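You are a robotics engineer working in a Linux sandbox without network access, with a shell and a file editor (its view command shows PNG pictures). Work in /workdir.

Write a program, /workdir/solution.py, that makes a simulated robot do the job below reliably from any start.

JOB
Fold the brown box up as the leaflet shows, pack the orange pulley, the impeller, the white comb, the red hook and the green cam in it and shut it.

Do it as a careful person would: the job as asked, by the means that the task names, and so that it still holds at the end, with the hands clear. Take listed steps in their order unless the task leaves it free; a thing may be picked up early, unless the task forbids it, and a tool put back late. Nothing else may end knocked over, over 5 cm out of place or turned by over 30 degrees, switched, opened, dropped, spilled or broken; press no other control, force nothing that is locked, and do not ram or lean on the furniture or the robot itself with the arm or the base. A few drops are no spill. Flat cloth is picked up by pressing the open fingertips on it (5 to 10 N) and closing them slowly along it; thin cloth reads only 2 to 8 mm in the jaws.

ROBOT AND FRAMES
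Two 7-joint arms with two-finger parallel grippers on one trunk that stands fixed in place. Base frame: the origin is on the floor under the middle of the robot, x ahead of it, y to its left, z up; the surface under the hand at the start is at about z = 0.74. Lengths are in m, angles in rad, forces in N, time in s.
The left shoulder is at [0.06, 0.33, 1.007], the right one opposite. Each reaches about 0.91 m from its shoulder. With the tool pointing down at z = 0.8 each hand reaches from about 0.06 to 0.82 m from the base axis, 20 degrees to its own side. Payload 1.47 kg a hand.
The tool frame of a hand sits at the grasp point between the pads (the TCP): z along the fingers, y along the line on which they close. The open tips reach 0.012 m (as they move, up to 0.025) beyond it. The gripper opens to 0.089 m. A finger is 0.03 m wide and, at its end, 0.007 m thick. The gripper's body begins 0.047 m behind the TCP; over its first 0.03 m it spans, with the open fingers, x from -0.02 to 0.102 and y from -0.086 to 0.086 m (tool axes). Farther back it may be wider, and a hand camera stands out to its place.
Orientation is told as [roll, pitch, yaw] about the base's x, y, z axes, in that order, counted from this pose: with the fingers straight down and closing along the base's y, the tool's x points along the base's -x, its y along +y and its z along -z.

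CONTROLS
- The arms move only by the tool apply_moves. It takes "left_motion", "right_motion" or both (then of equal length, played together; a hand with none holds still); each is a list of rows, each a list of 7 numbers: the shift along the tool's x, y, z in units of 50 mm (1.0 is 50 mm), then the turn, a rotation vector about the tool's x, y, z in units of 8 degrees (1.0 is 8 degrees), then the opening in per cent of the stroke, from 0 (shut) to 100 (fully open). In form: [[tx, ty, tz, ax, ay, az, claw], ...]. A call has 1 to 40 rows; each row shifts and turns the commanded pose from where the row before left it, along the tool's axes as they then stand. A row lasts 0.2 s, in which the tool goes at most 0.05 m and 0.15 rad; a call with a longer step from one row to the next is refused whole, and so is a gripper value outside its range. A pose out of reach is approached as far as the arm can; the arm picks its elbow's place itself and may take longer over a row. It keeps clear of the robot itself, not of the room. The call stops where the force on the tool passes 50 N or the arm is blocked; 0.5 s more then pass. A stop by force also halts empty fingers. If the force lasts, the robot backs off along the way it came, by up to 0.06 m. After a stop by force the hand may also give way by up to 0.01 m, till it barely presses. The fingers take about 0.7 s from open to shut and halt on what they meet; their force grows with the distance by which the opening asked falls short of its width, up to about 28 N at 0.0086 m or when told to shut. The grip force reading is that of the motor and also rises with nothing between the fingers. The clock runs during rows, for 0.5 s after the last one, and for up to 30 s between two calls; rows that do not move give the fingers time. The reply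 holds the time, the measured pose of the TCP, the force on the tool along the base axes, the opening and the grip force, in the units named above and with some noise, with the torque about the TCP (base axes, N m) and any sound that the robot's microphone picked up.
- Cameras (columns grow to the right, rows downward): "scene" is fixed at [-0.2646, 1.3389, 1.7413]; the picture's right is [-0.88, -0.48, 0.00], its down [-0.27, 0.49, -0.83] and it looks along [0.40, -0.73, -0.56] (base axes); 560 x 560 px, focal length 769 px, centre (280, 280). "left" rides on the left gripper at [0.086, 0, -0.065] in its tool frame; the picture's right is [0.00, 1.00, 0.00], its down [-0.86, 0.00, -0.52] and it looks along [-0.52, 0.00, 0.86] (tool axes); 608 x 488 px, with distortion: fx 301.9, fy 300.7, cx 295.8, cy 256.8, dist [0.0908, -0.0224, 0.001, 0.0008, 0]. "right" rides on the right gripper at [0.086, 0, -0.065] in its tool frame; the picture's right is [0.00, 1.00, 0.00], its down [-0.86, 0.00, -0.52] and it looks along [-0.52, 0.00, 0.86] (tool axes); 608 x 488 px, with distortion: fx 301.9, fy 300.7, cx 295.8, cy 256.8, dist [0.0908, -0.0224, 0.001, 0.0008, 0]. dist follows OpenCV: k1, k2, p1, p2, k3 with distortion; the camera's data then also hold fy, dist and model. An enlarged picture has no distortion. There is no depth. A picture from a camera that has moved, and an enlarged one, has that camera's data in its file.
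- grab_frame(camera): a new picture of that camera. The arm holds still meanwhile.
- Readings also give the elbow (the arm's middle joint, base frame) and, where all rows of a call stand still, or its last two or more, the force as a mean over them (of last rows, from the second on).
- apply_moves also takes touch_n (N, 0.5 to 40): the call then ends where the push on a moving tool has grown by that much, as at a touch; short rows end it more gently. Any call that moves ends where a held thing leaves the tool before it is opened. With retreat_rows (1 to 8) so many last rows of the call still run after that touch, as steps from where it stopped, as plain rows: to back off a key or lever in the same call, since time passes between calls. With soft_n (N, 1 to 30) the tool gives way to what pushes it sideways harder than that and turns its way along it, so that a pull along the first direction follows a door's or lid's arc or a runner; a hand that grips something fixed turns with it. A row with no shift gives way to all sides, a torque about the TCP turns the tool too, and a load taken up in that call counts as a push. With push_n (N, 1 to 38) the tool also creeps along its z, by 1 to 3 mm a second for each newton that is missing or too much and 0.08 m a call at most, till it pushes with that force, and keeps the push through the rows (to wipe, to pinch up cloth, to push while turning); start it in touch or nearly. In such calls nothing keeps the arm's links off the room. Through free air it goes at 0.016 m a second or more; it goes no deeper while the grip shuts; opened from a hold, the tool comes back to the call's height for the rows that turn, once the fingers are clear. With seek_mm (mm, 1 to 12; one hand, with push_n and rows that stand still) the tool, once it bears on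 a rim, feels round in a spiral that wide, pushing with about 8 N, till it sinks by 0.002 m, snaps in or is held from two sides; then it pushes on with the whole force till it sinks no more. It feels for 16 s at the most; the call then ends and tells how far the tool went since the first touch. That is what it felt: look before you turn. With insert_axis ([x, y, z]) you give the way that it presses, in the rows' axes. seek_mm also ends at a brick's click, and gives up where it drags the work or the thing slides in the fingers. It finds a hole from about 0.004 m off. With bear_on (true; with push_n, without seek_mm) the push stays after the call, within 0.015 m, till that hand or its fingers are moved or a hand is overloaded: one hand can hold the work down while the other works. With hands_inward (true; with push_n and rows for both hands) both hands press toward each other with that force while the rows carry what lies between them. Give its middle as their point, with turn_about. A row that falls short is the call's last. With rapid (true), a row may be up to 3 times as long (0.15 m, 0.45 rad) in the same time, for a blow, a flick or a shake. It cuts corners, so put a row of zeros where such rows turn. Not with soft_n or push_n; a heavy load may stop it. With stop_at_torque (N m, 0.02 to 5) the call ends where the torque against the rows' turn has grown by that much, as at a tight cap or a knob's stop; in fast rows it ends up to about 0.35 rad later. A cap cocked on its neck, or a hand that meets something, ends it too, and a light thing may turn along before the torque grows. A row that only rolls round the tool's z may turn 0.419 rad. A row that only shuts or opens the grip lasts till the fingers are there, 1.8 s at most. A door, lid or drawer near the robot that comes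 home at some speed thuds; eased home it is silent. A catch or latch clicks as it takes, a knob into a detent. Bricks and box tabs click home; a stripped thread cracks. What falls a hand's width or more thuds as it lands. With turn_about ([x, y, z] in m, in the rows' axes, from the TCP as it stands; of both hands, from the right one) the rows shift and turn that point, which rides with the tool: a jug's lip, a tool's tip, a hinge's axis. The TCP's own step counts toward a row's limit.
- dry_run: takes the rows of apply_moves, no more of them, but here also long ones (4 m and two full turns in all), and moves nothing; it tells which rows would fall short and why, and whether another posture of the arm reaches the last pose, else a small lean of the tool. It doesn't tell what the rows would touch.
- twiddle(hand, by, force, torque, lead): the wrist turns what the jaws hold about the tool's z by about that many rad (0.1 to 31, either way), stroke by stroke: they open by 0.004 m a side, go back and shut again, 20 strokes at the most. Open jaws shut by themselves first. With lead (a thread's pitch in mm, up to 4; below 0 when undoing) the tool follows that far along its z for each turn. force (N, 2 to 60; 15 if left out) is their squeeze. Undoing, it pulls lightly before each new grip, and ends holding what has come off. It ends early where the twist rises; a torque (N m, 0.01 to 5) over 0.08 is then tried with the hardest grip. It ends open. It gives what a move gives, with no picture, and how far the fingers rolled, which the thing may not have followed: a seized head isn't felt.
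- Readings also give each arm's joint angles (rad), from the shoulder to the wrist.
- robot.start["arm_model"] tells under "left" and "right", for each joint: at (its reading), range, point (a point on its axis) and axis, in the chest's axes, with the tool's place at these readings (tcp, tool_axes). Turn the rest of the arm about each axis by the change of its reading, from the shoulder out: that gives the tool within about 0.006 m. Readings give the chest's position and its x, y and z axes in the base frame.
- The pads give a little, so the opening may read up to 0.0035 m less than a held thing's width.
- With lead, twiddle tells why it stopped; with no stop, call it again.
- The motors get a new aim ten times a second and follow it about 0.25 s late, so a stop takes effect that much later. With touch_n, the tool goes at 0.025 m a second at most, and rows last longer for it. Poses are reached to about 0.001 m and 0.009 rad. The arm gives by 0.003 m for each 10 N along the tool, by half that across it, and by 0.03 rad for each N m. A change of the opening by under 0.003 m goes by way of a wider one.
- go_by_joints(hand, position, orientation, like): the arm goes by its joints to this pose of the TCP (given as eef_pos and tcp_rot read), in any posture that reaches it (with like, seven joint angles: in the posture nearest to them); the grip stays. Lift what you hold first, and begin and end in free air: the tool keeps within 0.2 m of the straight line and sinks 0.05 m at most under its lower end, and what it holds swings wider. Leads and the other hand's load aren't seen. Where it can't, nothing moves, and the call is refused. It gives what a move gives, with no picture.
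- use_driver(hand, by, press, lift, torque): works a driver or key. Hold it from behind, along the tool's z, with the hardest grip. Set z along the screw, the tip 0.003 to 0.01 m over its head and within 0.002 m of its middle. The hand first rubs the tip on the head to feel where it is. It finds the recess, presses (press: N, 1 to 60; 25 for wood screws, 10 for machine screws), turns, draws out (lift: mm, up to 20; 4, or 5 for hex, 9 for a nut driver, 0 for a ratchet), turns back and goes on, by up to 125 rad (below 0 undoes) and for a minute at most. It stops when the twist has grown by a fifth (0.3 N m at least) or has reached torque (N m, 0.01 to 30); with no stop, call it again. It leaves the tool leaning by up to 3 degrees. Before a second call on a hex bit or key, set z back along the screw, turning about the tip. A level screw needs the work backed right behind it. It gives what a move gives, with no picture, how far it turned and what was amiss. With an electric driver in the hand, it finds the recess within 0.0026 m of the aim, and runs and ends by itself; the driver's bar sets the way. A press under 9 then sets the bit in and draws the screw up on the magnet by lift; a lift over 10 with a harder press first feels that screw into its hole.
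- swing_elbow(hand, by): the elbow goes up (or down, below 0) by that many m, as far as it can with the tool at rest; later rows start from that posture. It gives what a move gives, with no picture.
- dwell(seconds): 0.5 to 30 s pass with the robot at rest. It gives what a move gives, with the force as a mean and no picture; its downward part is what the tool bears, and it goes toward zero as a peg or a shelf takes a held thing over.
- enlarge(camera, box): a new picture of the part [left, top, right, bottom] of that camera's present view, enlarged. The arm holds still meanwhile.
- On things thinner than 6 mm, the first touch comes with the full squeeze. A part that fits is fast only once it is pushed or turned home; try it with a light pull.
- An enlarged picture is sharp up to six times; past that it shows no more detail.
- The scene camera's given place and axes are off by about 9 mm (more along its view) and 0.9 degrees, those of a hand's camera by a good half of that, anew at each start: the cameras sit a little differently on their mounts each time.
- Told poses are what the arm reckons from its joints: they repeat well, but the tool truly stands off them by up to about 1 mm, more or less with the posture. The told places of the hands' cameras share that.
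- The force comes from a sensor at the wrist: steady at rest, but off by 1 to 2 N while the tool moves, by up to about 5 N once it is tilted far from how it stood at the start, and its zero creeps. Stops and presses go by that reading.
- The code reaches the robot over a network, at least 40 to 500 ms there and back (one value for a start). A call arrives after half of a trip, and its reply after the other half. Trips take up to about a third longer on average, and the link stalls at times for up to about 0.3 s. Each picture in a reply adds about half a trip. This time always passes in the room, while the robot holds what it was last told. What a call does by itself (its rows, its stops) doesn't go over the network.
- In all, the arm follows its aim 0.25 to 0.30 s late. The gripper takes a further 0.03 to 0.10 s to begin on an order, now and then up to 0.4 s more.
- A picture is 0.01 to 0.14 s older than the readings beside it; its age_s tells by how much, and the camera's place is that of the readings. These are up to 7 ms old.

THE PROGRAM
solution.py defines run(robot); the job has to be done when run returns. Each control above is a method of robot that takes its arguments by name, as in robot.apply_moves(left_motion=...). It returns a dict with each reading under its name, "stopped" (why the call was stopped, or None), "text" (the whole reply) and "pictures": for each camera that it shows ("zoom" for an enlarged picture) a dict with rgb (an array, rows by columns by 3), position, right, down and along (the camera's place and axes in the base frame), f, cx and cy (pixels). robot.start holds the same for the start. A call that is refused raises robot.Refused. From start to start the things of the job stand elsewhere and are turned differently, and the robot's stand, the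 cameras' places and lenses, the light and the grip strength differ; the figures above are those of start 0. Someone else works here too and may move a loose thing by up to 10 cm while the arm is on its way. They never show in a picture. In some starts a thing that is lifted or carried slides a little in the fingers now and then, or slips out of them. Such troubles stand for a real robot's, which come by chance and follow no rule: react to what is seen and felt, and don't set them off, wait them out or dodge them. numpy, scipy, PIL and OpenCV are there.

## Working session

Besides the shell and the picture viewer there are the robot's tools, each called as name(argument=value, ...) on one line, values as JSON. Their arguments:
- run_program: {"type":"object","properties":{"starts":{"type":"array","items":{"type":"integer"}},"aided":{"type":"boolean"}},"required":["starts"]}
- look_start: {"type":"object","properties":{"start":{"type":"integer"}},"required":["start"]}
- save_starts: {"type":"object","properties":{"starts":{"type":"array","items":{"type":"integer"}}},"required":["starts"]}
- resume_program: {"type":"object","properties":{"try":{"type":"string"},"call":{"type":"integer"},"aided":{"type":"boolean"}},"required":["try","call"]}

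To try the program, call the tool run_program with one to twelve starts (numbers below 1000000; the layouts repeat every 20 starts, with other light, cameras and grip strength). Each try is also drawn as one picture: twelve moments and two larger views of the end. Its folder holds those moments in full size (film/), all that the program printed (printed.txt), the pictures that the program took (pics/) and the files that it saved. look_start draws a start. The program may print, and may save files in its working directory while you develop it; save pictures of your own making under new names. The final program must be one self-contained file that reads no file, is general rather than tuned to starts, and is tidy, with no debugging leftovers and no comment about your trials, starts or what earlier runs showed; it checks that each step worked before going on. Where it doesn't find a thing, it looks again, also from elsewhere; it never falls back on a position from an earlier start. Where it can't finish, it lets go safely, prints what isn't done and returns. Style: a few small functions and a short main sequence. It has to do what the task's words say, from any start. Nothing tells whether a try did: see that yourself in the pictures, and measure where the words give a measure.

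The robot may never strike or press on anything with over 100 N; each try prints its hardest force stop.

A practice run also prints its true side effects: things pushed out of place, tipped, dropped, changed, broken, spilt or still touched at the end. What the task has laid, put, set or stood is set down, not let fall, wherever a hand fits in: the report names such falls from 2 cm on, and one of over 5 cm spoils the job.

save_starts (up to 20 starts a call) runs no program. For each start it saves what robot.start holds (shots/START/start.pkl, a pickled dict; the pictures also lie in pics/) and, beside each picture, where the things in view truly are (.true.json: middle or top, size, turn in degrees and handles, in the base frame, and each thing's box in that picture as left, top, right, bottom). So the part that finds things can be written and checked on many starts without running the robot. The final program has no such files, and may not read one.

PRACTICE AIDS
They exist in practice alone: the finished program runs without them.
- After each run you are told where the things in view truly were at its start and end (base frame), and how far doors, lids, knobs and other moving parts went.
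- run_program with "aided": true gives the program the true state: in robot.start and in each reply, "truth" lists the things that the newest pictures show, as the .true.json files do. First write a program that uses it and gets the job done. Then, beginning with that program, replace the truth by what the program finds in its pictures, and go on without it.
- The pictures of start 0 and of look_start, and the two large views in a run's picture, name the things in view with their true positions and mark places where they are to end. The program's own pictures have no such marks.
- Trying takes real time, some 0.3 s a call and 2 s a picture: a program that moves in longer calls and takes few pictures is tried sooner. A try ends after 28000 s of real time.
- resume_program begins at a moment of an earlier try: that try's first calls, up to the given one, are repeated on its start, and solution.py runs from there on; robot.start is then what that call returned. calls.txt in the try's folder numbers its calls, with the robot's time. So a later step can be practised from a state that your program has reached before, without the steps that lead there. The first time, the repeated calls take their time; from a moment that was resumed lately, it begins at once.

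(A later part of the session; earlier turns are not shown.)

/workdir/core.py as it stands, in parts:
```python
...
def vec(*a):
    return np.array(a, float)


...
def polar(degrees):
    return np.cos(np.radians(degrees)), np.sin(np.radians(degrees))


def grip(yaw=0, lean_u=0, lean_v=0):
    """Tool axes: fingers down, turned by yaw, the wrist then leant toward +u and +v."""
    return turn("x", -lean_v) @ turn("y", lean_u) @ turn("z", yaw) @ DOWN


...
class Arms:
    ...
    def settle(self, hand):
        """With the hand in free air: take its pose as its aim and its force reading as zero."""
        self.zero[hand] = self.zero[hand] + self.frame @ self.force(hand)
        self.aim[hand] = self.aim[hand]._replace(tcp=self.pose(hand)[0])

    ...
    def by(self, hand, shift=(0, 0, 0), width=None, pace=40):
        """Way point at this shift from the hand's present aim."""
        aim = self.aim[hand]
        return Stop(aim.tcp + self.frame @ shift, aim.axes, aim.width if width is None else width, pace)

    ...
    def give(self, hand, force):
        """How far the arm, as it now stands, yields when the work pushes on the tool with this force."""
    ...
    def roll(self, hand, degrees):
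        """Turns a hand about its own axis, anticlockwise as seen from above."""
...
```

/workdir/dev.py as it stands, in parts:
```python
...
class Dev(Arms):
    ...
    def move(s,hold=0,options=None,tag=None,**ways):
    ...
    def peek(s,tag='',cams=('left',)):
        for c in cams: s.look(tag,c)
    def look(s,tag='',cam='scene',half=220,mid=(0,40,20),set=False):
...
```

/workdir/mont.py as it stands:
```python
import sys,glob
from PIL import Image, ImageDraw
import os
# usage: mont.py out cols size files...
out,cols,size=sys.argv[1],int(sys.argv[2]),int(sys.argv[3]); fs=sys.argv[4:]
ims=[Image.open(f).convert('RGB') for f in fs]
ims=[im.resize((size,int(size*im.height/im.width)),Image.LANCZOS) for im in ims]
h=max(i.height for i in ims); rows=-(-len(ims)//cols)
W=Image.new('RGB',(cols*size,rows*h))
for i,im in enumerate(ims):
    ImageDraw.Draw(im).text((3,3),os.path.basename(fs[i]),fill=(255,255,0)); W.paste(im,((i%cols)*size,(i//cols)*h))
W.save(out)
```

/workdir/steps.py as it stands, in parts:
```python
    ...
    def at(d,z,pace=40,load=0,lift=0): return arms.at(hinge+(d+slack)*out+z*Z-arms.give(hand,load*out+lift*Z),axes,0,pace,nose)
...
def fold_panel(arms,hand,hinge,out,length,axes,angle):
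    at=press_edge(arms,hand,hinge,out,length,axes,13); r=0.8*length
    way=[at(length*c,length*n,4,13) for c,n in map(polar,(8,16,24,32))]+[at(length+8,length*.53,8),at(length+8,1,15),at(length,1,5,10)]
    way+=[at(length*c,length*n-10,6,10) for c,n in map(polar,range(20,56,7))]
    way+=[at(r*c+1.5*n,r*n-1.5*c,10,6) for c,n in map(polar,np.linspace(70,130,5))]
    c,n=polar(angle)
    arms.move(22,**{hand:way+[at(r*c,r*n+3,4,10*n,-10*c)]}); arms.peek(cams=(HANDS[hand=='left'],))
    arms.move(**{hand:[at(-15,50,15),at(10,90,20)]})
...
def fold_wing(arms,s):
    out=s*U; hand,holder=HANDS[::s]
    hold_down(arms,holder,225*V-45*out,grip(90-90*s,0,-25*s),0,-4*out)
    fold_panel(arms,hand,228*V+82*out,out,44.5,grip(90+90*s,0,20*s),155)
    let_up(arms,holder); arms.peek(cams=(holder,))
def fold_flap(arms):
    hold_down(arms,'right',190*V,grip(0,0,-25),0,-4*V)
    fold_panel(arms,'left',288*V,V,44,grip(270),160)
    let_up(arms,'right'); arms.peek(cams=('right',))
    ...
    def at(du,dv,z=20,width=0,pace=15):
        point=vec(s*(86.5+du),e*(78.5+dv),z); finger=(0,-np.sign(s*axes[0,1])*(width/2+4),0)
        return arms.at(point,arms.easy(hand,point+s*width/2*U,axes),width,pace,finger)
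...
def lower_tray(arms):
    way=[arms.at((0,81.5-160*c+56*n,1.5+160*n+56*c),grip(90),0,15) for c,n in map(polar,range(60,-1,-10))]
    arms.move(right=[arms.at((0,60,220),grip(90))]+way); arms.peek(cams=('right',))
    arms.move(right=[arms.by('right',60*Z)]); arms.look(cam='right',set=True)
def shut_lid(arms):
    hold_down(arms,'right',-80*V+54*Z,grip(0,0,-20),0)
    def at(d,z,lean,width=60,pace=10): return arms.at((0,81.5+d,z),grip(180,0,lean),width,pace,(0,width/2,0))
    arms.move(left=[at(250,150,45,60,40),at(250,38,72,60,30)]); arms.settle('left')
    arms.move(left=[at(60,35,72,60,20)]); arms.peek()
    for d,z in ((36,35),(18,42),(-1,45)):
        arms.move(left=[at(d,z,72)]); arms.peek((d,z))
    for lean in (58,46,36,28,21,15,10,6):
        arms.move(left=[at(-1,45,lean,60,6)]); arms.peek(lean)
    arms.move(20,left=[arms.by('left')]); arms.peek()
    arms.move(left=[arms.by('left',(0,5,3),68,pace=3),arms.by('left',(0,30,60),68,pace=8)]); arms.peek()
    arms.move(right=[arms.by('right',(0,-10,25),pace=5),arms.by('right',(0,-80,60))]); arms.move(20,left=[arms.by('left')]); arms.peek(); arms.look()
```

resume_program(try="runs/044_start10", call=109, aided=true)

```text
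start 10: the program ran to its end; ended at 280 s after 17 calls; force stops 0; side effects: none; picture: runs/048_start10/film.png
truly, at the start (base frame, m): brown box middle [0.4, 0.18, 0.741], turned 1.0 degrees; orange pulley middle [0.331, -0.085, 0.748], turned 23.0 degrees; brown box inside top [0.4, 0.182, 0.743], turned 1.0 degrees; impeller middle [0.444, -0.093, 0.748], turned 101.0 degrees; white comb middle [0.584, 0.038, 0.748], turned -97.0 degrees; red hook middle [0.455, -0.177, 0.748], turned 105.0 degrees; green cam middle [0.368, -0.194, 0.748], turned -44.0 degrees; brown box right side middle [0.513, 0.182, 0.741], turned to -0.0 degrees (shut 90.0, open 0.0); brown box right back ear middle [0.511, 0.29, 0.741], turned to 0.0 degrees (shut 90.0, open 0.0); brown box back wall middle [0.398, 0.288, 0.741], turned to -0.0 degrees (shut 90.0, open 0.0); yellow plug middle [0.434, -0.276, 0.745], turned -90.0 degrees; brown box right front ear middle [0.516, 0.075, 0.741], turned to -0.0 degrees (shut 90.0, open 0.0); brown box right lid wing middle [0.498, 0.397, 0.741], turned to 0.0 degrees (shut 90.0, open 0.0); brown box front wall middle [0.403, 0.072, 0.741], turned to -0.0 degrees (shut 90.0, open 0.0); yellow plug middle [0.434, -0.324, 0.745], turned -90.0 degrees; brown box lid middle [0.396, 0.391, 0.741], turned to 0.0 degrees (shut 90.0, open 0.0)
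truly, at the end (base frame, m): brown box middle [0.402, 0.104, 0.792], turned 1.0 degrees; orange pulley middle [0.331, -0.085, 0.748], turned 23.0 degrees; brown box inside top [0.402, 0.106, 0.792], turned 1.0 degrees; impeller middle [0.444, -0.093, 0.748], turned 101.0 degrees; white comb middle [0.584, 0.038, 0.748], turned -97.0 degrees; red hook middle [0.455, -0.177, 0.748], turned 105.0 degrees; green cam middle [0.368, -0.194, 0.748], turned -44.0 degrees; brown box lid flap middle [0.397, 0.397, 0.742], turned to 0.0 degrees (shut 90.0, open 0.0); brown box lid middle [0.398, 0.298, 0.742], turned to -0.0 degrees (shut 90.0, open 0.0); brown box right lid wing middle [0.501, 0.303, 0.742], turned to 0.1 degrees (shut 90.0, open 0.0); brown box left side middle [0.315, 0.119, 0.813], turned to 89.1 degrees (shut 90.0, open 0.0); brown box left lid wing middle [0.296, 0.3, 0.742], turned to 0.1 degrees (shut 90.0, open 0.0); brown box left back ear middle [0.343, 0.183, 0.764], turned to 86.2 degrees (shut 90.0, open 0.0); brown box right back ear middle [0.458, 0.185, 0.763], turned to 85.0 degrees (shut 90.0, open 0.0); brown box wall top middle [0.402, 0.075, 0.882], turned to 82.4 degrees (shut 90.0, open 0.0); brown box back wall middle [0.4, 0.195, 0.741], turned to 37.8 degrees (shut 90.0, open 0.0)
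truly, parts that move: brown box right side turns from 90 (shut) to 0 (open) degrees: -0 at the start, -0 to 89.8 on the way, 89.1 at the end; brown box right back ear turns from 90 (shut) to 0 (open) degrees: 0 at the start, 0 to 111.5 on the way, 85 at the end; brown box back wall turns from 90 (shut) to 0 (open) degrees: -0 at the start, -0.1 to 91.2 on the way, 37.8 at the end; brown box right front ear turns from 90 (shut) to 0 (open) degrees: -0 at the start, -0 to 90 on the way, 89.6 at the end; brown box right lid wing turns from 90 (shut) to 0 (open) degrees: 0 at the start, 0 to 0.1 on the way, 0.1 at the end; brown box front wall turns from 90 (shut) to 0 (open) degrees: -0 at the start, -0 to 90.5 on the way, 89.5 at the end; brown box lid turns from 90 (shut) to 0 (open) degrees: 0 at the start, 0 to 1.1 on the way, -0 at the end; brown box left back ear turns from 90 (shut) to 0 (open) degrees: 87 at the start, 86.2 to 111.6 on the way, 86.2 at the end
[247.0] run:7 L(0.9 170.1 129.7) e(1 0 -0) F(-0 0 -0) R(0.2 -99.5 100.1) e(0 0 0) F(-0 0 -0)
[248.6] hold_down:4 L(-8.5 108.3 11.7) e(-0 0 -0) F(-0 -0 0)
[250.5] hold_down:5 L(-7.7 107.7 3.6) e(2 -1 7) F(-0 -0 20)
[251.7] bear:160 L(-7.7 107.6 3.6) e(3 1 8) F(-2 3 24)
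[253.2] press_edge:14 R(-0.6 -105.2 6.3) e(-1 -0 0) F(-1 0 0)
[255.7] press_edge:15 R(0.6 -98.6 0.3) e(2 -5 1) F(0 -9 4)
[259.6] back_wall:79 R(0.3 -45.4 120.0) e(2 -3 2) F(2 -6 4)
   LOOK  ([0.0, 26.0, 61.0], 1.0, 47) bw47
[266.6] back_wall:80 R(0.6 70.7 164.8) e(2 -2 5) F(-1 -6 8)
   LOOK  ([0.0, 84.0, 83.0], 1.0, 91) bw91
[271.0] back_wall:81 R(0.5 -70.7 145.4) e(0 0 -0) F(0 -0 -0)
   LOOK  ([0.0, 17.0, 51.0], 1.0, 38) bw38
[273.2] let_up:9 L(-7.3 108.3 93.8) e(0 1 0) F(-0 0 0)
   LOOK  ([0.0, 17.0, 52.0], 1.0, 38) bw38
[275.2] run:9 L(46.5 300.1 150.7) e(1 0 1) F(0 0 0) R(-98.8 -0.3 230.4) e(1 -0 0) F(1 -0 -0)
[280.2] run:10 R(-129.7 200.2 199.6) e(0 0 -0) F(0 -0 -0)
```

```bash
cd /workdir && tail -1 runs/048_start10/calls.txt && cat > solution.py <<'EOF'
import sys; sys.path.insert(0,'/workdir')
from dev import *
from steps import *
def run(robot):
    a=Dev(robot,10,(402,87,1)); a.verbose=False
    a.hide=('lfe','rfe','fw','iw','wt','ls','rs')
    fold_wing(a,-1); fold_wing(a,1)
    a.move(left=[a.at((0,350,120),grip(270))],right=[a.at((0,190,120),grip(0,0,-25))])
    fold_flap(a)
    a.move(left=[a.at((0,400,200),grip(180))],right=[a.at((0,150,240),grip(0,0,-25))]); a.move(right=[a.at((0,20,240),grip(0))]); a.roll('right',-270)
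    lower_tray(a); a.roll('right',270); a.verbose=True
    shut_lid(a)
EOF
```

```text
126 280.2 s apply_moves
```

resume_program(try="runs/048_start10", call=126, aided=true)

```text
start 10: the program crashed; ended at 394 s after 47 calls; force stops 1, the hardest at 84 N; side effects: order box roll is still touched; picture: runs/049_start10/film.png
truly, at the start (base frame, m): brown box middle [0.4, 0.18, 0.741], turned 1.0 degrees; orange pulley middle [0.331, -0.085, 0.748], turned 23.0 degrees; brown box inside top [0.4, 0.182, 0.743], turned 1.0 degrees; impeller middle [0.444, -0.093, 0.748], turned 101.0 degrees; white comb middle [0.584, 0.038, 0.748], turned -97.0 degrees; red hook middle [0.455, -0.177, 0.748], turned 105.0 degrees; green cam middle [0.368, -0.194, 0.748], turned -44.0 degrees; brown box right side middle [0.513, 0.182, 0.741], turned to -0.0 degrees (shut 90.0, open 0.0); brown box right back ear middle [0.511, 0.29, 0.741], turned to 0.0 degrees (shut 90.0, open 0.0); brown box back wall middle [0.398, 0.288, 0.741], turned to -0.0 degrees (shut 90.0, open 0.0); yellow plug middle [0.434, -0.276, 0.745], turned -90.0 degrees; brown box right front ear middle [0.516, 0.075, 0.741], turned to -0.0 degrees (shut 90.0, open 0.0); brown box right lid wing middle [0.498, 0.397, 0.741], turned to 0.0 degrees (shut 90.0, open 0.0); brown box front wall middle [0.403, 0.072, 0.741], turned to -0.0 degrees (shut 90.0, open 0.0); yellow plug middle [0.434, -0.324, 0.745], turned -90.0 degrees; brown box lid middle [0.396, 0.391, 0.741], turned to 0.0 degrees (shut 90.0, open 0.0)
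truly, at the end (base frame, m): brown box middle [0.402, 0.088, 0.741], turned 1.0 degrees; orange pulley middle [0.331, -0.085, 0.748], turned 23.0 degrees; brown box inside top [0.402, 0.089, 0.743], turned 1.0 degrees; impeller middle [0.444, -0.093, 0.748], turned 101.0 degrees; white comb middle [0.584, 0.038, 0.748], turned -97.0 degrees; green cam middle [0.368, -0.194, 0.748], turned -44.0 degrees; brown box wall top middle [0.404, 0.009, 0.795], turned to 82.5 degrees (shut 90.0, open 0.0); brown box front wall middle [0.404, 0.006, 0.768], turned to 89.5 degrees (shut 90.0, open 0.0); brown box inner wall middle [0.403, 0.013, 0.769], turned to 96.6 degrees (shut 90.0, open 0.0); brown box left front ear middle [0.346, 0.008, 0.769], turned to 89.6 degrees (shut 90.0, open 0.0); brown box right side middle [0.489, 0.089, 0.768], turned to 89.0 degrees (shut 90.0, open 0.0); brown box left side middle [0.315, 0.086, 0.768], turned to 89.0 degrees (shut 90.0, open 0.0); brown box lid flap middle [0.398, 0.319, 0.881], turned to 96.4 degrees (shut 90.0, open 0.0); brown box lid middle [0.399, 0.273, 0.819], turned to -0.4 degrees (shut 90.0, open 0.0); brown box right back ear middle [0.459, 0.169, 0.769], turned to 84.9 degrees (shut 90.0, open 0.0); brown box left back ear middle [0.343, 0.167, 0.769], turned to 86.2 degrees (shut 90.0, open 0.0)
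truly, parts that move: brown box right side turns from 90 (shut) to 0 (open) degrees: -0 at the start, -0 to 89.8 on the way, 89 at the end; brown box right back ear turns from 90 (shut) to 0 (open) degrees: 0 at the start, 0 to 111.5 on the way, 84.9 at the end; brown box back wall turns from 90 (shut) to 0 (open) degrees: -0 at the start, -0.1 to 91.2 on the way, 37.9 at the end; brown box right front ear turns from 90 (shut) to 0 (open) degrees: -0 at the start, -0 to 90 on the way, 89.6 at the end; brown box right lid wing turns from 90 (shut) to 0 (open) degrees: 0 at the start, 0 to 161 on the way, 94 at the end; brown box front wall turns from 90 (shut) to 0 (open) degrees: -0 at the start, -0 to 90.5 on the way, 89.5 at the end; brown box lid turns from 90 (shut) to 0 (open) degrees: 0 at the start, -0.4 to 1.1 on the way, -0.4 at the end; brown box left back ear turns from 90 (shut) to 0 (open) degrees: 87 at the start, 86.2 to 111.6 on the way, 86.2 at the end
   LOOK  ([-1.0, 17.0, 52.0], 1.0, 38) bw38 lbe86 llw161 rbe85
   LOOK  ([-1.0, 17.0, 51.0], 1.0, 38) bw38 lbe86 llw94 rbe85
   LOOK  ([-1.0, 18.0, 52.0], 1.0, 38) bw38 lbe86 llw94 rbe85 rlw161
   LOOK  ([-1.0, 17.0, 51.0], 1.0, 38) bw38 lbe86 llw94 rbe85 rlw94
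   LOOK  ([-1.0, 18.0, 52.0], 1.0, 38) bw38 lbe86 llw94 lf164 rbe85 rlw94
   LOOK  ([-1.0, 17.0, 51.0], 1.0, 38) bw38 lbe86 llw94 lf96 rbe85 rlw94
   LOOK  ([-0.0, -1.0, 1.0], 1.0, 0) bw38 lbe86 lf96 rbe85
   LOOK  ([-0.0, -1.0, 1.0], 1.0, 0) bw38 lbe86 lf96 rbe85
   frame [402.  86. 740.] 1.0
[387.2] hold_down:4 R(-1.1 -82.2 64.7) e(-1 -2 -1) F(0 -0 0)
[389.4] hold_down:5 R(0.6 -79.8 56.0) e(3 3 9) F(1 0 12)
[390.7] bear:160 R(0.6 -79.8 55.8) e(5 5 16) F(-3 -1 24)
[393.8] shut_lid:90 L(2.5 350.2 31.0) e(0 0 0) F(-2 2 7) w52.9 stopped in row 11 (left hand): the force on the tool passed its limit at 84 N (the readings are from after the stop); the commanded pose is now the measured one
Traceback (most recent call last):
  File "solution.py", line 12, in run
    shut_lid(a)
    ~~~~~~~~^^^
  File "/workdir/steps.py", line 90, in shut_lid
    arms.move(left=[at(250,150,45,60,40),at(250,38,72,60,30)]); arms.settle('left')
    ~~~~~~~~~^^^^^^^^^^^^^^^^^^^^^^^^^^^^^^^^^^^^^^^^^^^^^^^^^
  File "/workdir/dev.py", line 24, in move
    try: super().move(hold,options,**ways); ok=True
         ~~~~~~~~~~~~^^^^^^^^^^^^^^^^^^^^^
  File "/workdir/core.py", line 116, in move
    raise Snag("a move was cut short")
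core.Snag: a move was cut short
```

```bash
cd /workdir && sed -i 's/width,pace,(0,width\/2,0))/width,pace,(0,-width\/2,0))/' steps.py && tail -8 runs/049_start10/calls.txt && cat > solution.py <<'EOF'
import sys; sys.path.insert(0,'/workdir')
from dev import *
from steps import *
def run(robot):
    a=Dev(robot,10,(402,87,1)); a.verbose=True
    a.hide=('lfe','rfe','fw','iw','wt','ls','rs')
    shut_lid(a)
EOF
```

```text
166 380.7 s grab_frame
167 382.0 s apply_moves
168 382.1 s grab_frame
169 385.4 s apply_moves
170 387.2 s apply_moves
171 389.4 s apply_moves
172 390.7 s apply_moves
173 393.8 s apply_moves
```

resume_program(try="runs/049_start10", call=169, aided=true)

```text
start 10: the program ran to its end; ended at 428 s after 36 calls; force stops 0; side effects: order box lid is still touched; picture: runs/050_start10/film.png
truly, at the start (base frame, m): brown box middle [0.4, 0.18, 0.741], turned 1.0 degrees; orange pulley middle [0.331, -0.085, 0.748], turned 23.0 degrees; brown box inside top [0.4, 0.182, 0.743], turned 1.0 degrees; impeller middle [0.444, -0.093, 0.748], turned 101.0 degrees; white comb middle [0.584, 0.038, 0.748], turned -97.0 degrees; red hook middle [0.455, -0.177, 0.748], turned 105.0 degrees; green cam middle [0.368, -0.194, 0.748], turned -44.0 degrees; brown box right side middle [0.513, 0.182, 0.741], turned to -0.0 degrees (shut 90.0, open 0.0); brown box right back ear middle [0.511, 0.29, 0.741], turned to 0.0 degrees (shut 90.0, open 0.0); brown box back wall middle [0.398, 0.288, 0.741], turned to -0.0 degrees (shut 90.0, open 0.0); yellow plug middle [0.434, -0.276, 0.745], turned -90.0 degrees; brown box right front ear middle [0.516, 0.075, 0.741], turned to -0.0 degrees (shut 90.0, open 0.0); brown box right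 lid wing middle [0.498, 0.397, 0.741], turned to 0.0 degrees (shut 90.0, open 0.0); brown box front wall middle [0.403, 0.072, 0.741], turned to -0.0 degrees (shut 90.0, open 0.0); yellow plug middle [0.434, -0.324, 0.745], turned -90.0 degrees; brown box lid middle [0.396, 0.391, 0.741], turned to 0.0 degrees (shut 90.0, open 0.0)
truly, at the end (base frame, m): brown box middle [0.4, 0.081, 0.741], turned 0.0 degrees; orange pulley middle [0.331, -0.085, 0.748], turned 23.0 degrees; brown box inside top [0.4, 0.082, 0.743], turned 0.0 degrees; impeller middle [0.444, -0.093, 0.748], turned 101.0 degrees; white comb middle [0.584, 0.038, 0.748], turned -97.0 degrees; red hook middle [0.455, -0.177, 0.748], turned 105.0 degrees; green cam middle [0.368, -0.194, 0.748], turned -44.0 degrees; brown box lid middle [0.4, 0.129, 0.852], turned to 55.7 degrees (shut 90.0, open 0.0); brown box back wall middle [0.399, 0.17, 0.767], turned to 73.2 degrees (shut 90.0, open 0.0); brown box left lid wing middle [0.319, 0.111, 0.842], turned to 93.8 degrees (shut 90.0, open 0.0); brown box right lid wing middle [0.48, 0.112, 0.842], turned to 93.9 degrees (shut 90.0, open 0.0); brown box lid flap middle [0.4, 0.066, 0.896], turned to 96.6 degrees (shut 90.0, open 0.0); brown box wall top middle [0.4, 0.002, 0.795], turned to 82.7 degrees (shut 90.0, open 0.0); brown box left back ear middle [0.342, 0.159, 0.769], turned to 88.4 degrees (shut 90.0, open 0.0); brown box right back ear middle [0.457, 0.16, 0.769], turned to 88.3 degrees (shut 90.0, open 0.0); brown box front wall middle [0.4, -0.001, 0.768], turned to 89.5 degrees (shut 90.0, open 0.0)
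truly, parts that move: brown box right side turns from 90 (shut) to 0 (open) degrees: -0 at the start, -0 to 89.1 on the way, 89 at the end; brown box right back ear turns from 90 (shut) to 0 (open) degrees: 0 at the start, 0 to 90.1 on the way, 88.3 at the end; brown box back wall turns from 90 (shut) to 0 (open) degrees: -0 at the start, -0 to 90.5 on the way, 73.2 at the end; brown box right front ear turns from 90 (shut) to 0 (open) degrees: -0 at the start, -0 to 90.1 on the way, 89.6 at the end; brown box right lid wing turns from 90 (shut) to 0 (open) degrees: 0 at the start, 0 to 161 on the way, 93.9 at the end; brown box front wall turns from 90 (shut) to 0 (open) degrees: -0 at the start, -0 to 90.5 on the way, 89.5 at the end; brown box lid turns from 90 (shut) to 0 (open) degrees: 0 at the start, -0.1 to 80.9 on the way, 55.7 at the end; brown box lid flap turns from 90 (shut) to 0 (open) degrees: 0 at the start, 0 to 164.5 on the way, 96.6 at the end
[387.2] hold_down:4 R(-0.6 -79.8 65.4) e(-1 0 -1) F(-0 -0 -0)
[389.4] hold_down:5 R(0.7 -80.0 56.3) e(4 2 10) F(-1 1 14)
[390.7] bear:160 R(0.7 -79.8 56.1) e(6 4 15) F(-1 -1 24)
[393.5] shut_lid:90 L(0.6 321.9 67.0) e(1 -0 0) F(0 1 0) w59.7
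[396.2] shut_lid:91 L(-1.2 132.4 64.0) e(-1 0 0) F(0 -1 -0) w59.7
   LOOK  ([-0.0, -1.0, 2.0], 1.0, 0) bw67 lbe88 l2 rbe88
[397.8] shut_lid:93 L(-1.1 109.1 64.8) e(-1 1 1) F(0 -0 0) w59.9
   LOOK (36, 35) ([-0.0, -1.0, 2.0], 1.0, 0) bw80 lbe89 l2 rbe89
[399.3] shut_lid:93 L(-1.1 91.0 71.3) e(-1 1 1) F(0 -0 -0) w59.7
   LOOK (18, 42) ([-0.0, -1.0, 4.0], 1.0, 2) bw88 lbe90 l3 rbe90
[400.7] shut_lid:93 L(-1.3 72.2 75.4) e(-1 1 2) F(-0 3 0) w59.9
   LOOK (-1, 45) ([-0.0, -1.0, 6.0], 1.0, 3) bw90 lbe90 l17 rbe90
[402.1] shut_lid:95 L(-0.4 65.8 72.4) e(-1 1 2) F(1 2 1) w60.5
   LOOK 58 ([-0.0, -1.0, 4.0], 1.0, 2) bw90 lbe90 l34 rbe90
[403.7] shut_lid:95 L(-0.4 61.9 68.9) e(-1 2 2) F(-1 4 1) w61.3
   LOOK 46 ([-0.0, -1.0, 2.0], 1.0, 0) bw90 lbe90 l44 rbe90
[405.3] shut_lid:95 L(-0.5 58.2 65.0) e(-1 2 2) F(-0 4 1) w61.3
   LOOK 36 ([-0.0, -1.0, 2.0], 1.0, 0) bw90 lbe90 l56 lf96
[406.5] shut_lid:95 L(-0.9 56.1 61.7) e(-1 2 2) F(-0 3 2) w61.3
   LOOK 28 ([-0.0, -1.0, 2.0], 1.0, 0) bw90 lbe90 l64 lf96
[407.7] shut_lid:95 L(-0.6 54.6 58.4) e(-1 2 2) F(-1 5 3) w61.6
   LOOK 21 ([-0.0, -1.0, 1.0], 1.0, 0) bw90 lbe90 l70 lf100
[408.9] shut_lid:95 L(-0.8 53.4 55.5) e(-1 2 2) F(-1 6 4) w62.1
   LOOK 15 ([-0.0, -1.0, 1.0], 1.0, 0) bw90 lbe90 l77 lf100 rbe90
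[410.1] shut_lid:95 L(-0.7 53.0 53.3) e(-1 2 3) F(-1 4 4) w62.9
   LOOK 10 ([-0.0, -1.0, 1.0], 1.0, 0) bw90 lbe90 l80 lf102 rbe90
[411.9] shut_lid:95 L(-0.7 52.9 51.5) e(-1 2 3) F(-2 5 6) w62.9
   LOOK 6 ([-0.0, -1.0, 1.0], 1.0, 0) bw90 lbe90 l81 lf104 rbe90
[417.0] shut_lid:96 L(-0.6 52.8 51.5) e(-1 2 3) F(-2 5 6) w62.9
   LOOK  ([-0.0, -1.0, 1.0], 1.0, 0) bw90 lbe90 l81 lf104 rbe90
[420.0] shut_lid:97 L(-1.4 81.4 111.9) e(-1 1 2) F(-0 -1 0) w68.0
   LOOK  ([-0.0, -1.0, 1.0], 1.0, 0) bw75 llw94 l56 lf97
[422.8] shut_lid:98 R(-5.9 -163.6 100.3) e(-0 0 -0) F(0 0 0)
[427.8] shut_lid:98 L(-1.2 81.4 111.6) e(-1 1 2) F(-0 -0 -0) w68.0
   LOOK  ([-2.0, -6.0, 1.0], 0.0, 0) bw73 lbe88 llw94 l56 lf97 rbe88 rlw94
   LOOK  ([-2.0, -6.0, 1.0], 0.0, 0) bw73 lbe88 llw94 l56 lf97 rbe88 rlw94
```

```bash
cd /workdir && grep -n "41[0-9]\." runs/050_start10/calls.txt; python mont.py /tmp/m.png 2 608 $(ls runs/050_start10/pics/*left.png | tail -4 | head -1) $(ls runs/050_start10/pics/*zoom.png | tail -1)
```

```text
194:194 410.1 s apply_moves
195:195 410.3 s grab_frame
196:196 411.9 s apply_moves
197:197 412.0 s grab_frame
198:198 417.0 s apply_moves
199:199 417.2 s grab_frame
```

View /tmp/m.png

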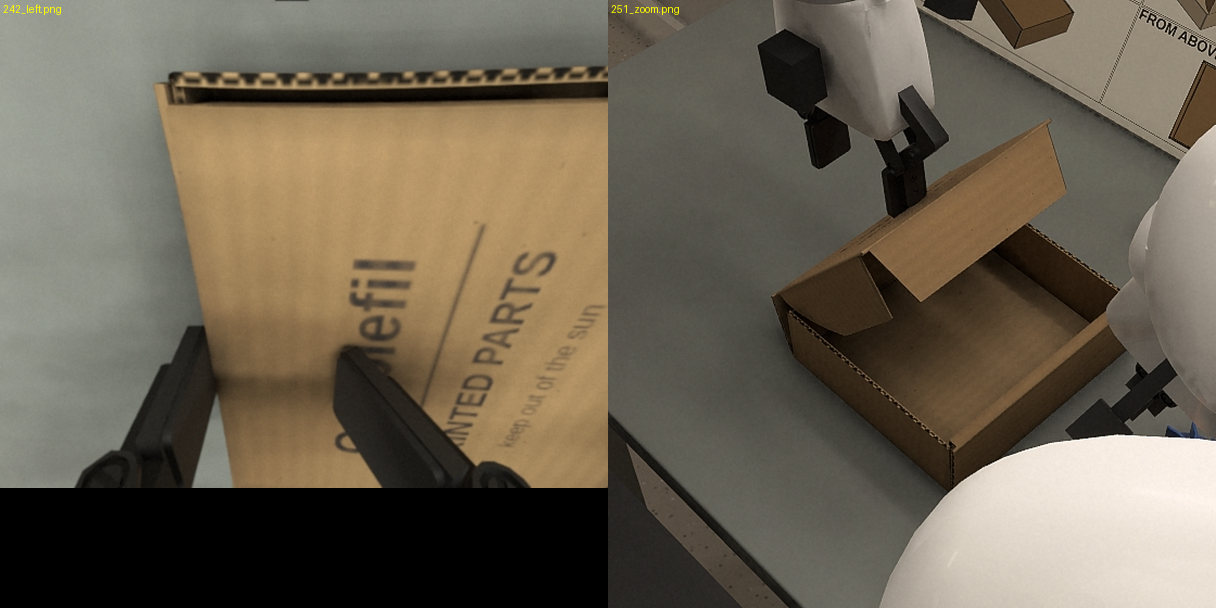

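```bash
cd /workdir
cat > solution.py <<'EOF'
import sys; sys.path.insert(0,'/workdir')
from dev import *
from steps import *
def run(robot):
    arms=a=Dev(robot,10,(402,87,1)); a.verbose=True
    a.hide=('lfe','rfe','fw','iw','wt','ls','rs','lbe','rbe')
    def at(d,z,lean,width=60,pace=10): return arms.at((0,81.5+d,z),grip(180,0,lean),width,pace,(0,-width/2,0))
    a.aim['left']=at(-1,45,6); a.aim['right']=a.by('right',-a.give('right',vec(0,0,24)))
    for lean in (2,-2,-6):
        arms.move(1,left=[at(-1,45,lean,60,6)]); arms.peek(lean)
    for z in (42,39):
        arms.move(1,left=[at(-1,z,-6,60,6)]); arms.peek(z)
    arms.move(right=[arms.by('right',(0,-10,25),pace=5),arms.by('right',(0,-30,60))]); arms.peek()
    arms.move(20,left=[arms.by('left')]); arms.peek()
    arms.move(left=[arms.by('left',(0,5,6),68,pace=3),arms.by('left',(0,30,120),68,pace=8)]); arms.peek()
    arms.move(30,left=[arms.by('left')]); arms.peek(); arms.look()
EOF
```

```text
(no output)
```

resume_program(try="runs/050_start10", call=199, aided=true)

```text
start 10: the program ran to its end; ended at 446 s after 20 calls; force stops 0; side effects: order box lid is still touched; picture: runs/051_start10/film.png
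truly, at the start (base frame, m): brown box middle [0.4, 0.18, 0.741], turned 1.0 degrees; orange pulley middle [0.331, -0.085, 0.748], turned 23.0 degrees; brown box inside top [0.4, 0.182, 0.743], turned 1.0 degrees; impeller middle [0.444, -0.093, 0.748], turned 101.0 degrees; white comb middle [0.584, 0.038, 0.748], turned -97.0 degrees; red hook middle [0.455, -0.177, 0.748], turned 105.0 degrees; green cam middle [0.368, -0.194, 0.748], turned -44.0 degrees; brown box right side middle [0.513, 0.182, 0.741], turned to -0.0 degrees (shut 90.0, open 0.0); brown box right back ear middle [0.511, 0.29, 0.741], turned to 0.0 degrees (shut 90.0, open 0.0); brown box back wall middle [0.398, 0.288, 0.741], turned to -0.0 degrees (shut 90.0, open 0.0); yellow plug middle [0.434, -0.276, 0.745], turned -90.0 degrees; brown box right front ear middle [0.516, 0.075, 0.741], turned to -0.0 degrees (shut 90.0, open 0.0); brown box right lid wing middle [0.498, 0.397, 0.741], turned to 0.0 degrees (shut 90.0, open 0.0); brown box front wall middle [0.403, 0.072, 0.741], turned to -0.0 degrees (shut 90.0, open 0.0); yellow plug middle [0.434, -0.324, 0.745], turned -90.0 degrees; brown box lid middle [0.396, 0.391, 0.741], turned to 0.0 degrees (shut 90.0, open 0.0)
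truly, at the end (base frame, m): brown box middle [0.402, 0.069, 0.741], turned 0.0 degrees; orange pulley middle [0.331, -0.085, 0.748], turned 23.0 degrees; brown box inside top [0.402, 0.07, 0.743], turned 0.0 degrees; impeller middle [0.444, -0.093, 0.748], turned 101.0 degrees; white comb middle [0.584, 0.038, 0.748], turned -97.0 degrees; red hook middle [0.455, -0.177, 0.748], turned 105.0 degrees; brown box lid middle [0.401, 0.141, 0.856], turned to 57.0 degrees (shut 90.0, open 0.0); brown box wall top middle [0.402, -0.01, 0.795], turned to 82.6 degrees (shut 90.0, open 0.0); brown box lid flap middle [0.402, 0.088, 0.911], turned to 96.2 degrees (shut 90.0, open 0.0); brown box front wall middle [0.402, -0.013, 0.768], turned to 89.5 degrees (shut 90.0, open 0.0); brown box inner wall middle [0.402, -0.006, 0.769], turned to 96.5 degrees (shut 90.0, open 0.0); brown box left lid wing middle [0.321, 0.121, 0.849], turned to 93.8 degrees (shut 90.0, open 0.0); brown box right lid wing middle [0.482, 0.122, 0.849], turned to 93.9 degrees (shut 90.0, open 0.0); brown box left front ear middle [0.345, -0.01, 0.768], turned to 89.6 degrees (shut 90.0, open 0.0); brown box back wall middle [0.401, 0.163, 0.765], turned to 60.4 degrees (shut 90.0, open 0.0); brown box left back ear middle [0.344, 0.148, 0.768], turned to 87.6 degrees (shut 90.0, open 0.0)
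truly, parts that move: brown box right side turns from 90 (shut) to 0 (open) degrees: -0 at the start, -0 to 89 on the way, 89 at the end; brown box right back ear turns from 90 (shut) to 0 (open) degrees: 0 at the start, 0 to 90.1 on the way, 89.9 at the end; brown box back wall turns from 90 (shut) to 0 (open) degrees: -0 at the start, -0 to 90.5 on the way, 60.4 at the end; brown box right front ear turns from 90 (shut) to 0 (open) degrees: -0 at the start, -0 to 89.6 on the way, 89.6 at the end; brown box right lid wing turns from 90 (shut) to 0 (open) degrees: 0 at the start, 0 to 94 on the way, 93.9 at the end; brown box front wall turns from 90 (shut) to 0 (open) degrees: -0 at the start, -0 to 90.5 on the way, 89.5 at the end; brown box lid turns from 90 (shut) to 0 (open) degrees: 0 at the start, -0.1 to 92.3 on the way, 57 at the end; brown box wall top turns from 90 (shut) to 0 (open) degrees: 82.4 at the start, 82.4 to 82.6 on the way, 82.6 at the end
[418.4] run:10 L(-0.4 53.3 49.8) e(-0 3 3) F(1 6 5) w62.4
   LOOK 2 ([-0.0, -1.0, 1.0], 1.0, 0) bw90 llw94 l81 lf104
[419.8] run:10 L(-0.3 53.4 48.3) e(-0 3 4) F(-0 6 7) w63.7
   LOOK -2 ([-0.0, -1.0, 1.0], 1.0, 0) bw90 llw94 l81 lf105
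[421.3] run:10 L(-0.6 53.9 46.2) e(-1 3 3) F(-1 7 8) w64.0
   LOOK -6 ([-0.0, -1.0, 1.0], 1.0, 0) bw90 llw94 l81 lf105
[422.7] run:12 L(-0.5 54.1 45.0) e(-0 3 5) F(-1 8 12) w64.5
   LOOK 42 ([-0.0, -1.0, 1.0], 1.0, 0) bw90 llw94 l81 lf105
[424.1] run:12 L(-0.1 54.3 42.4) e(-0 4 5) F(-0 9 12) w64.8
   LOOK 39 ([-0.0, -1.0, 1.0], 1.0, 0) bw90 llw94 l81 lf105
[428.3] run:13 R(-3.0 -114.6 102.9) e(0 -0 0) F(0 -1 -0)
   LOOK  ([-1.0, -8.0, 1.0], 0.0, 0) bw90 llw94 l92 rlw94
[433.5] run:14 L(-0.0 49.8 37.2) e(-0 -1 1) F(-1 0 4) w62.1
   LOOK  ([-1.0, -8.0, 1.0], 0.0, 0) bw90 llw94 l92 rlw94
[438.1] run:15 L(0.1 81.8 157.2) e(0 1 -0) F(0 -0 0) w67.5
   LOOK  ([-0.0, -18.0, 1.0], 0.0, 0) bw60 llw94 l57 lf96 rlw94
[445.3] run:16 L(-0.1 81.6 156.9) e(-0 1 -1) F(0 -0 0) w67.5
   LOOK  ([-0.0, -18.0, 1.0], 0.0, 0) bw60 llw94 l57 lf96 rlw94
   LOOK  ([-0.0, -18.0, 1.0], 0.0, 0) bw60 llw94 l57 lf96 rlw94
```

```bash
cd /workdir
python - <<'EOF'
s=open('steps.py').read()
s=s.replace("np.linspace(70,130,5)","np.linspace(70,angle-20,5)").replace("44,grip(270),160)","44,grip(270),100)")
old=s[s.index('def shut_lid'):]
new='''def shut_lid(arms):
    def at(d,z,lean,width=60,pace=10): return arms.at((0,81.5+d,z),grip(180,0,lean),width,pace,(0,-width/2,0))
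    def nose(v,z,pace=10): return arms.at((0,v,z),grip(0,0,-65),0,pace,(0,4,0))
    def tuck(ajar,fold):
        (c,n),(d,m)=polar(ajar),polar(fold-ajar)
        return nose(81.5-153.5*c-30*d-1.5*m,54.5+153.5*n-30*m+1.5*d,5)
    arms.move(left=[at(250,150,45,60,40),at(250,38,72,60,20)],right=[nose(-110,110,40),nose(-100,40,20)]); arms.settle('left'); arms.settle('right')
    arms.move(left=[at(60,35,72,60,20),at(36,35,72),at(18,42,72),at(-1,45,72)],right=[nose(-83,40)]*4); arms.peek()
    arms.move(left=[at(-1,45,27,60,6)]); arms.peek()
    arms.move(right=[nose(-115,45),nose(-115,105)]); arms.peek()
    for ajar,fold in ((25,55),(24,70),(22,85),(20,100),(16,100),(12,97)):
        arms.move(left=[at(-1,45,ajar+2,60,6)],right=[tuck(ajar,fold)] if ajar>18 else [nose(-71,70)]); arms.peek((ajar,fold))
    arms.move(right=[nose(-110,70)]); arms.peek()
    for lean in (6,0,-4):
        arms.move(1,left=[at(-1,45,lean,60,6)]); arms.peek(lean)
    arms.move(20,left=[arms.by('left')]); arms.peek()
    arms.move(left=[arms.by('left',(0,5,6),68,pace=3),arms.by('left',(0,30,120),68,pace=8)]); arms.peek()
    arms.move(40,left=[arms.by('left')]); arms.peek(); arms.look()
'''
s=s.replace(old,new)
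open('steps.py','w').write(s)
EOF
sed -n '140,152p' runs/049_start10/calls.txt
```

```text
140 314.3 s apply_moves
141 316.2 s apply_moves
142 318.9 s apply_moves
143 327.7 s apply_moves
144 331.4 s apply_moves
145 331.6 s grab_frame
146 333.6 s apply_moves
147 336.9 s apply_moves
148 337.1 s grab_frame
149 340.3 s apply_moves
150 341.7 s apply_moves
151 344.2 s apply_moves
152 345.3 s apply_moves
```

```bash
cd /workdir && cat > solution.py <<'EOF'
import sys; sys.path.insert(0,'/workdir')
from dev import *
from steps import *
def run(robot):
    a=Dev(robot,10,(402,87,1)); a.verbose=False
    a.hide=('lfe','rfe','fw','iw','wt','ls','rs','lbe','rbe','llw','rlw')
    fold_flap(a)
    a.move(left=[a.at((0,400,200),grip(180))],right=[a.at((0,150,240),grip(0,0,-25))]); a.move(right=[a.at((0,20,240),grip(0))]); a.roll('right',-270)
    lower_tray(a); a.roll('right',270); a.verbose=True
    shut_lid(a)
EOF
```

```text
(no output)
```

resume_program(try="runs/049_start10", call=149, aided=true)

```text
start 10: the program ran to its end; ended at 437 s after 56 calls; force stops 0; side effects: order box flap is still touched; picture: runs/052_start10/film.png
truly, at the start (base frame, m): brown box middle [0.4, 0.18, 0.741], turned 1.0 degrees; orange pulley middle [0.331, -0.085, 0.748], turned 23.0 degrees; brown box inside top [0.4, 0.182, 0.743], turned 1.0 degrees; impeller middle [0.444, -0.093, 0.748], turned 101.0 degrees; white comb middle [0.584, 0.038, 0.748], turned -97.0 degrees; red hook middle [0.455, -0.177, 0.748], turned 105.0 degrees; green cam middle [0.368, -0.194, 0.748], turned -44.0 degrees; brown box right side middle [0.513, 0.182, 0.741], turned to -0.0 degrees (shut 90.0, open 0.0); brown box right back ear middle [0.511, 0.29, 0.741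], turned to 0.0 degrees (shut 90.0, open 0.0); brown box back wall middle [0.398, 0.288, 0.741], turned to -0.0 degrees (shut 90.0, open 0.0); yellow plug middle [0.434, -0.276, 0.745], turned -90.0 degrees; brown box right front ear middle [0.516, 0.075, 0.741], turned to -0.0 degrees (shut 90.0, open 0.0); brown box right lid wing middle [0.498, 0.397, 0.741], turned to 0.0 degrees (shut 90.0, open 0.0); brown box front wall middle [0.403, 0.072, 0.741], turned to -0.0 degrees (shut 90.0, open 0.0); yellow plug middle [0.434, -0.324, 0.745], turned -90.0 degrees; brown box lid middle [0.396, 0.391, 0.741], turned to 0.0 degrees (shut 90.0, open 0.0)
truly, at the end (base frame, m): brown box middle [0.402, 0.074, 0.741], turned 1.0 degrees; orange pulley middle [0.331, -0.085, 0.748], turned 23.0 degrees; impeller middle [0.444, -0.093, 0.748], turned 101.0 degrees; white comb middle [0.584, 0.038, 0.748], turned -97.0 degrees; green cam middle [0.368, -0.194, 0.748], turned -44.0 degrees; brown box lid flap middle [0.403, -0.011, 0.81], turned to 38.7 degrees (shut 90.0, open 0.0); brown box wall top middle [0.403, -0.004, 0.795], turned to 84.1 degrees (shut 90.0, open 0.0); brown box front wall middle [0.403, -0.007, 0.768], turned to 89.5 degrees (shut 90.0, open 0.0); brown box inner wall middle [0.403, 0.0, 0.769], turned to 95.1 degrees (shut 90.0, open 0.0); brown box right front ear middle [0.46, -0.003, 0.768], turned to 89.6 degrees (shut 90.0, open 0.0); brown box left front ear middle [0.345, -0.005, 0.768], turned to 89.6 degrees (shut 90.0, open 0.0); brown box lid middle [0.401, 0.083, 0.808], turned to 83.2 degrees (shut 90.0, open 0.0); brown box right lid wing middle [0.482, 0.078, 0.788], turned to 93.8 degrees (shut 90.0, open 0.0); brown box left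 lid wing middle [0.321, 0.076, 0.788], turned to 93.7 degrees (shut 90.0, open 0.0); brown box back wall middle [0.4, 0.158, 0.768], turned to 86.8 degrees (shut 90.0, open 0.0); brown box right side middle [0.488, 0.076, 0.768], turned to 89.1 degrees (shut 90.0, open 0.0)
truly, parts that move: brown box right side turns from 90 (shut) to 0 (open) degrees: -0 at the start, -0 to 89.2 on the way, 89.1 at the end; brown box right back ear turns from 90 (shut) to 0 (open) degrees: 0 at the start, 0 to 90.3 on the way, 89.4 at the end; brown box back wall turns from 90 (shut) to 0 (open) degrees: -0 at the start, -0 to 90.5 on the way, 86.8 at the end; brown box right front ear turns from 90 (shut) to 0 (open) degrees: -0 at the start, -0 to 90 on the way, 89.6 at the end; brown box right lid wing turns from 90 (shut) to 0 (open) degrees: 0 at the start, 0 to 161 on the way, 93.8 at the end; brown box front wall turns from 90 (shut) to 0 (open) degrees: -0 at the start, -0 to 90.5 on the way, 89.5 at the end; brown box lid turns from 90 (shut) to 0 (open) degrees: 0 at the start, -0.1 to 88 on the way, 83.2 at the end; brown box lid flap turns from 90 (shut) to 0 (open) degrees: 0 at the start, 0 to 108.1 on the way, 38.7 at the end
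38) bw38 lf108
   LOOK  ([-1.0, 17.0, 51.0], 1.0, 38) bw38 lf62
   LOOK  ([-0.0, -1.0, 1.0], 1.0, 0) bw38 lf62
   LOOK  ([-0.0, -1.0, 1.0], 1.0, 0) bw38 lf62
   frame [402.  86. 740.] 1.0
[389.5] shut_lid:93 L(0.4 321.9 65.1) e(0 -0 -1) F(0 -1 0) w59.9 R(0.7 -102.0 36.0) e(1 -0 -0) F(1 -1 -1)
[393.7] shut_lid:94 L(0.6 72.2 74.4) e(1 1 1) F(-0 4 1) w60.5 R(-0.1 -86.3 37.4) e(-0 -2 1) F(-0 -3 0)
   LOOK  ([0.0, 0.0, 8.0], 1.0, 4) bw90 l18
[395.9] shut_lid:95 L(-1.0 54.3 59.4) e(-1 0 1) F(-0 3 -0) w60.8
   LOOK  ([-1.0, -2.0, 1.0], 1.0, 0) bw90 l69 lf62
[398.9] shut_lid:96 R(-0.4 -117.0 102.7) e(-0 -0 1) F(-0 -0 0)
   LOOK  ([-0.0, -11.0, 1.0], 1.0, 0) bw90 l68 lf62
[401.3] shut_lid:98 L(-0.2 53.6 59.8) e(-0 -0 1) F(-0 1 1) w59.9 R(-0.4 -86.6 102.8) e(-0 -1 1) F(-0 -0 0)
   LOOK (25, 55) ([-0.0, -11.0, 1.0], 1.0, 0) bw90 l68 lf62
[402.7] shut_lid:98 L(-0.3 54.0 58.7) e(-0 1 1) F(-1 1 0) w59.9 R(-0.6 -82.6 94.6) e(-1 -0 2) F(0 -1 1)
   LOOK (24, 70) ([-0.0, -10.0, 1.0], 1.0, 0) bw90 l71 lf72
[404.3] shut_lid:98 L(0.4 53.2 57.2) e(0 0 0) F(-0 1 1) w59.9 R(-0.6 -78.8 83.4) e(-1 -1 1) F(-0 -1 1)
   LOOK (22, 85) ([-0.0, -7.0, 1.0], 1.0, 0) bw87 l77 lf76
[405.9] shut_lid:98 L(0.4 55.1 56.7) e(0 2 0) F(1 6 0) w61.3 R(0.6 -74.0 76.6) e(1 -3 3) F(-1 -8 4)
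   LOOK (20, 100) ([1.0, -2.0, 1.0], 1.0, 0) bw87 l81 lf71
[407.1] shut_lid:98 L(0.4 54.5 55.0) e(0 2 0) F(-0 6 2) w61.3 R(0.5 -75.7 69.7) e(0 -3 3) F(-0 -8 6)
   LOOK (16, 100) ([1.0, -1.0, 1.0], 1.0, 0) bw87 l84 lf63
[408.3] shut_lid:98 L(0.6 53.3 54.1) e(1 2 1) F(-0 6 3) w61.6 R(-0.0 -75.6 68.4) e(-0 -3 2) F(0 -6 2)
   LOOK (12, 97) ([1.0, -1.0, 1.0], 1.0, 0) bw88 l86 lf51
[411.7] shut_lid:99 R(-1.0 -111.0 67.1) e(-1 1 1) F(-0 -0 0)
   LOOK  ([-0.0, -3.0, 1.0], 1.0, 0) bw90 l84 lf48
[413.7] shut_lid:101 L(0.5 48.6 53.4) e(0 -2 5) F(-3 2 14) w62.9
   LOOK 6 ([1.0, -3.0, 1.0], 1.0, 0) bw90 l87 lf25
[415.1] shut_lid:101 L(1.5 48.7 51.4) e(1 -2 5) F(-4 3 17) w64.8
   LOOK 0 ([1.0, -3.0, 1.0], 1.0, 0) bw90 l88 lf9
[416.5] shut_lid:101 L(1.5 51.2 45.6) e(1 1 2) F(1 3 8) w62.4
   LOOK -4 ([1.0, -4.0, 1.0], 1.0, 0) bw90 l87 lf22
[421.7] shut_lid:102 L(1.4 50.8 45.6) e(1 0 2) F(1 2 8) w62.4
   LOOK  ([1.0, -5.0, 1.0], 1.0, 0) bw90 l87 lf23
[426.2] shut_lid:103 L(0.3 80.6 165.3) e(0 0 0) F(-0 0 -0) w68.3
   LOOK  ([-0.0, -12.0, 1.0], 1.0, 0) bw87 l83 lf39
[436.2] shut_lid:104 L(0.3 80.6 165.0) e(0 0 0) F(-0 -0 -0) w68.3
   LOOK  ([-0.0, -12.0, 1.0], 1.0, 0) bw87 l83 lf39
   LOOK  ([-0.0, -12.0, 1.0], 1.0, 0) bw87 l83 lf39
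```

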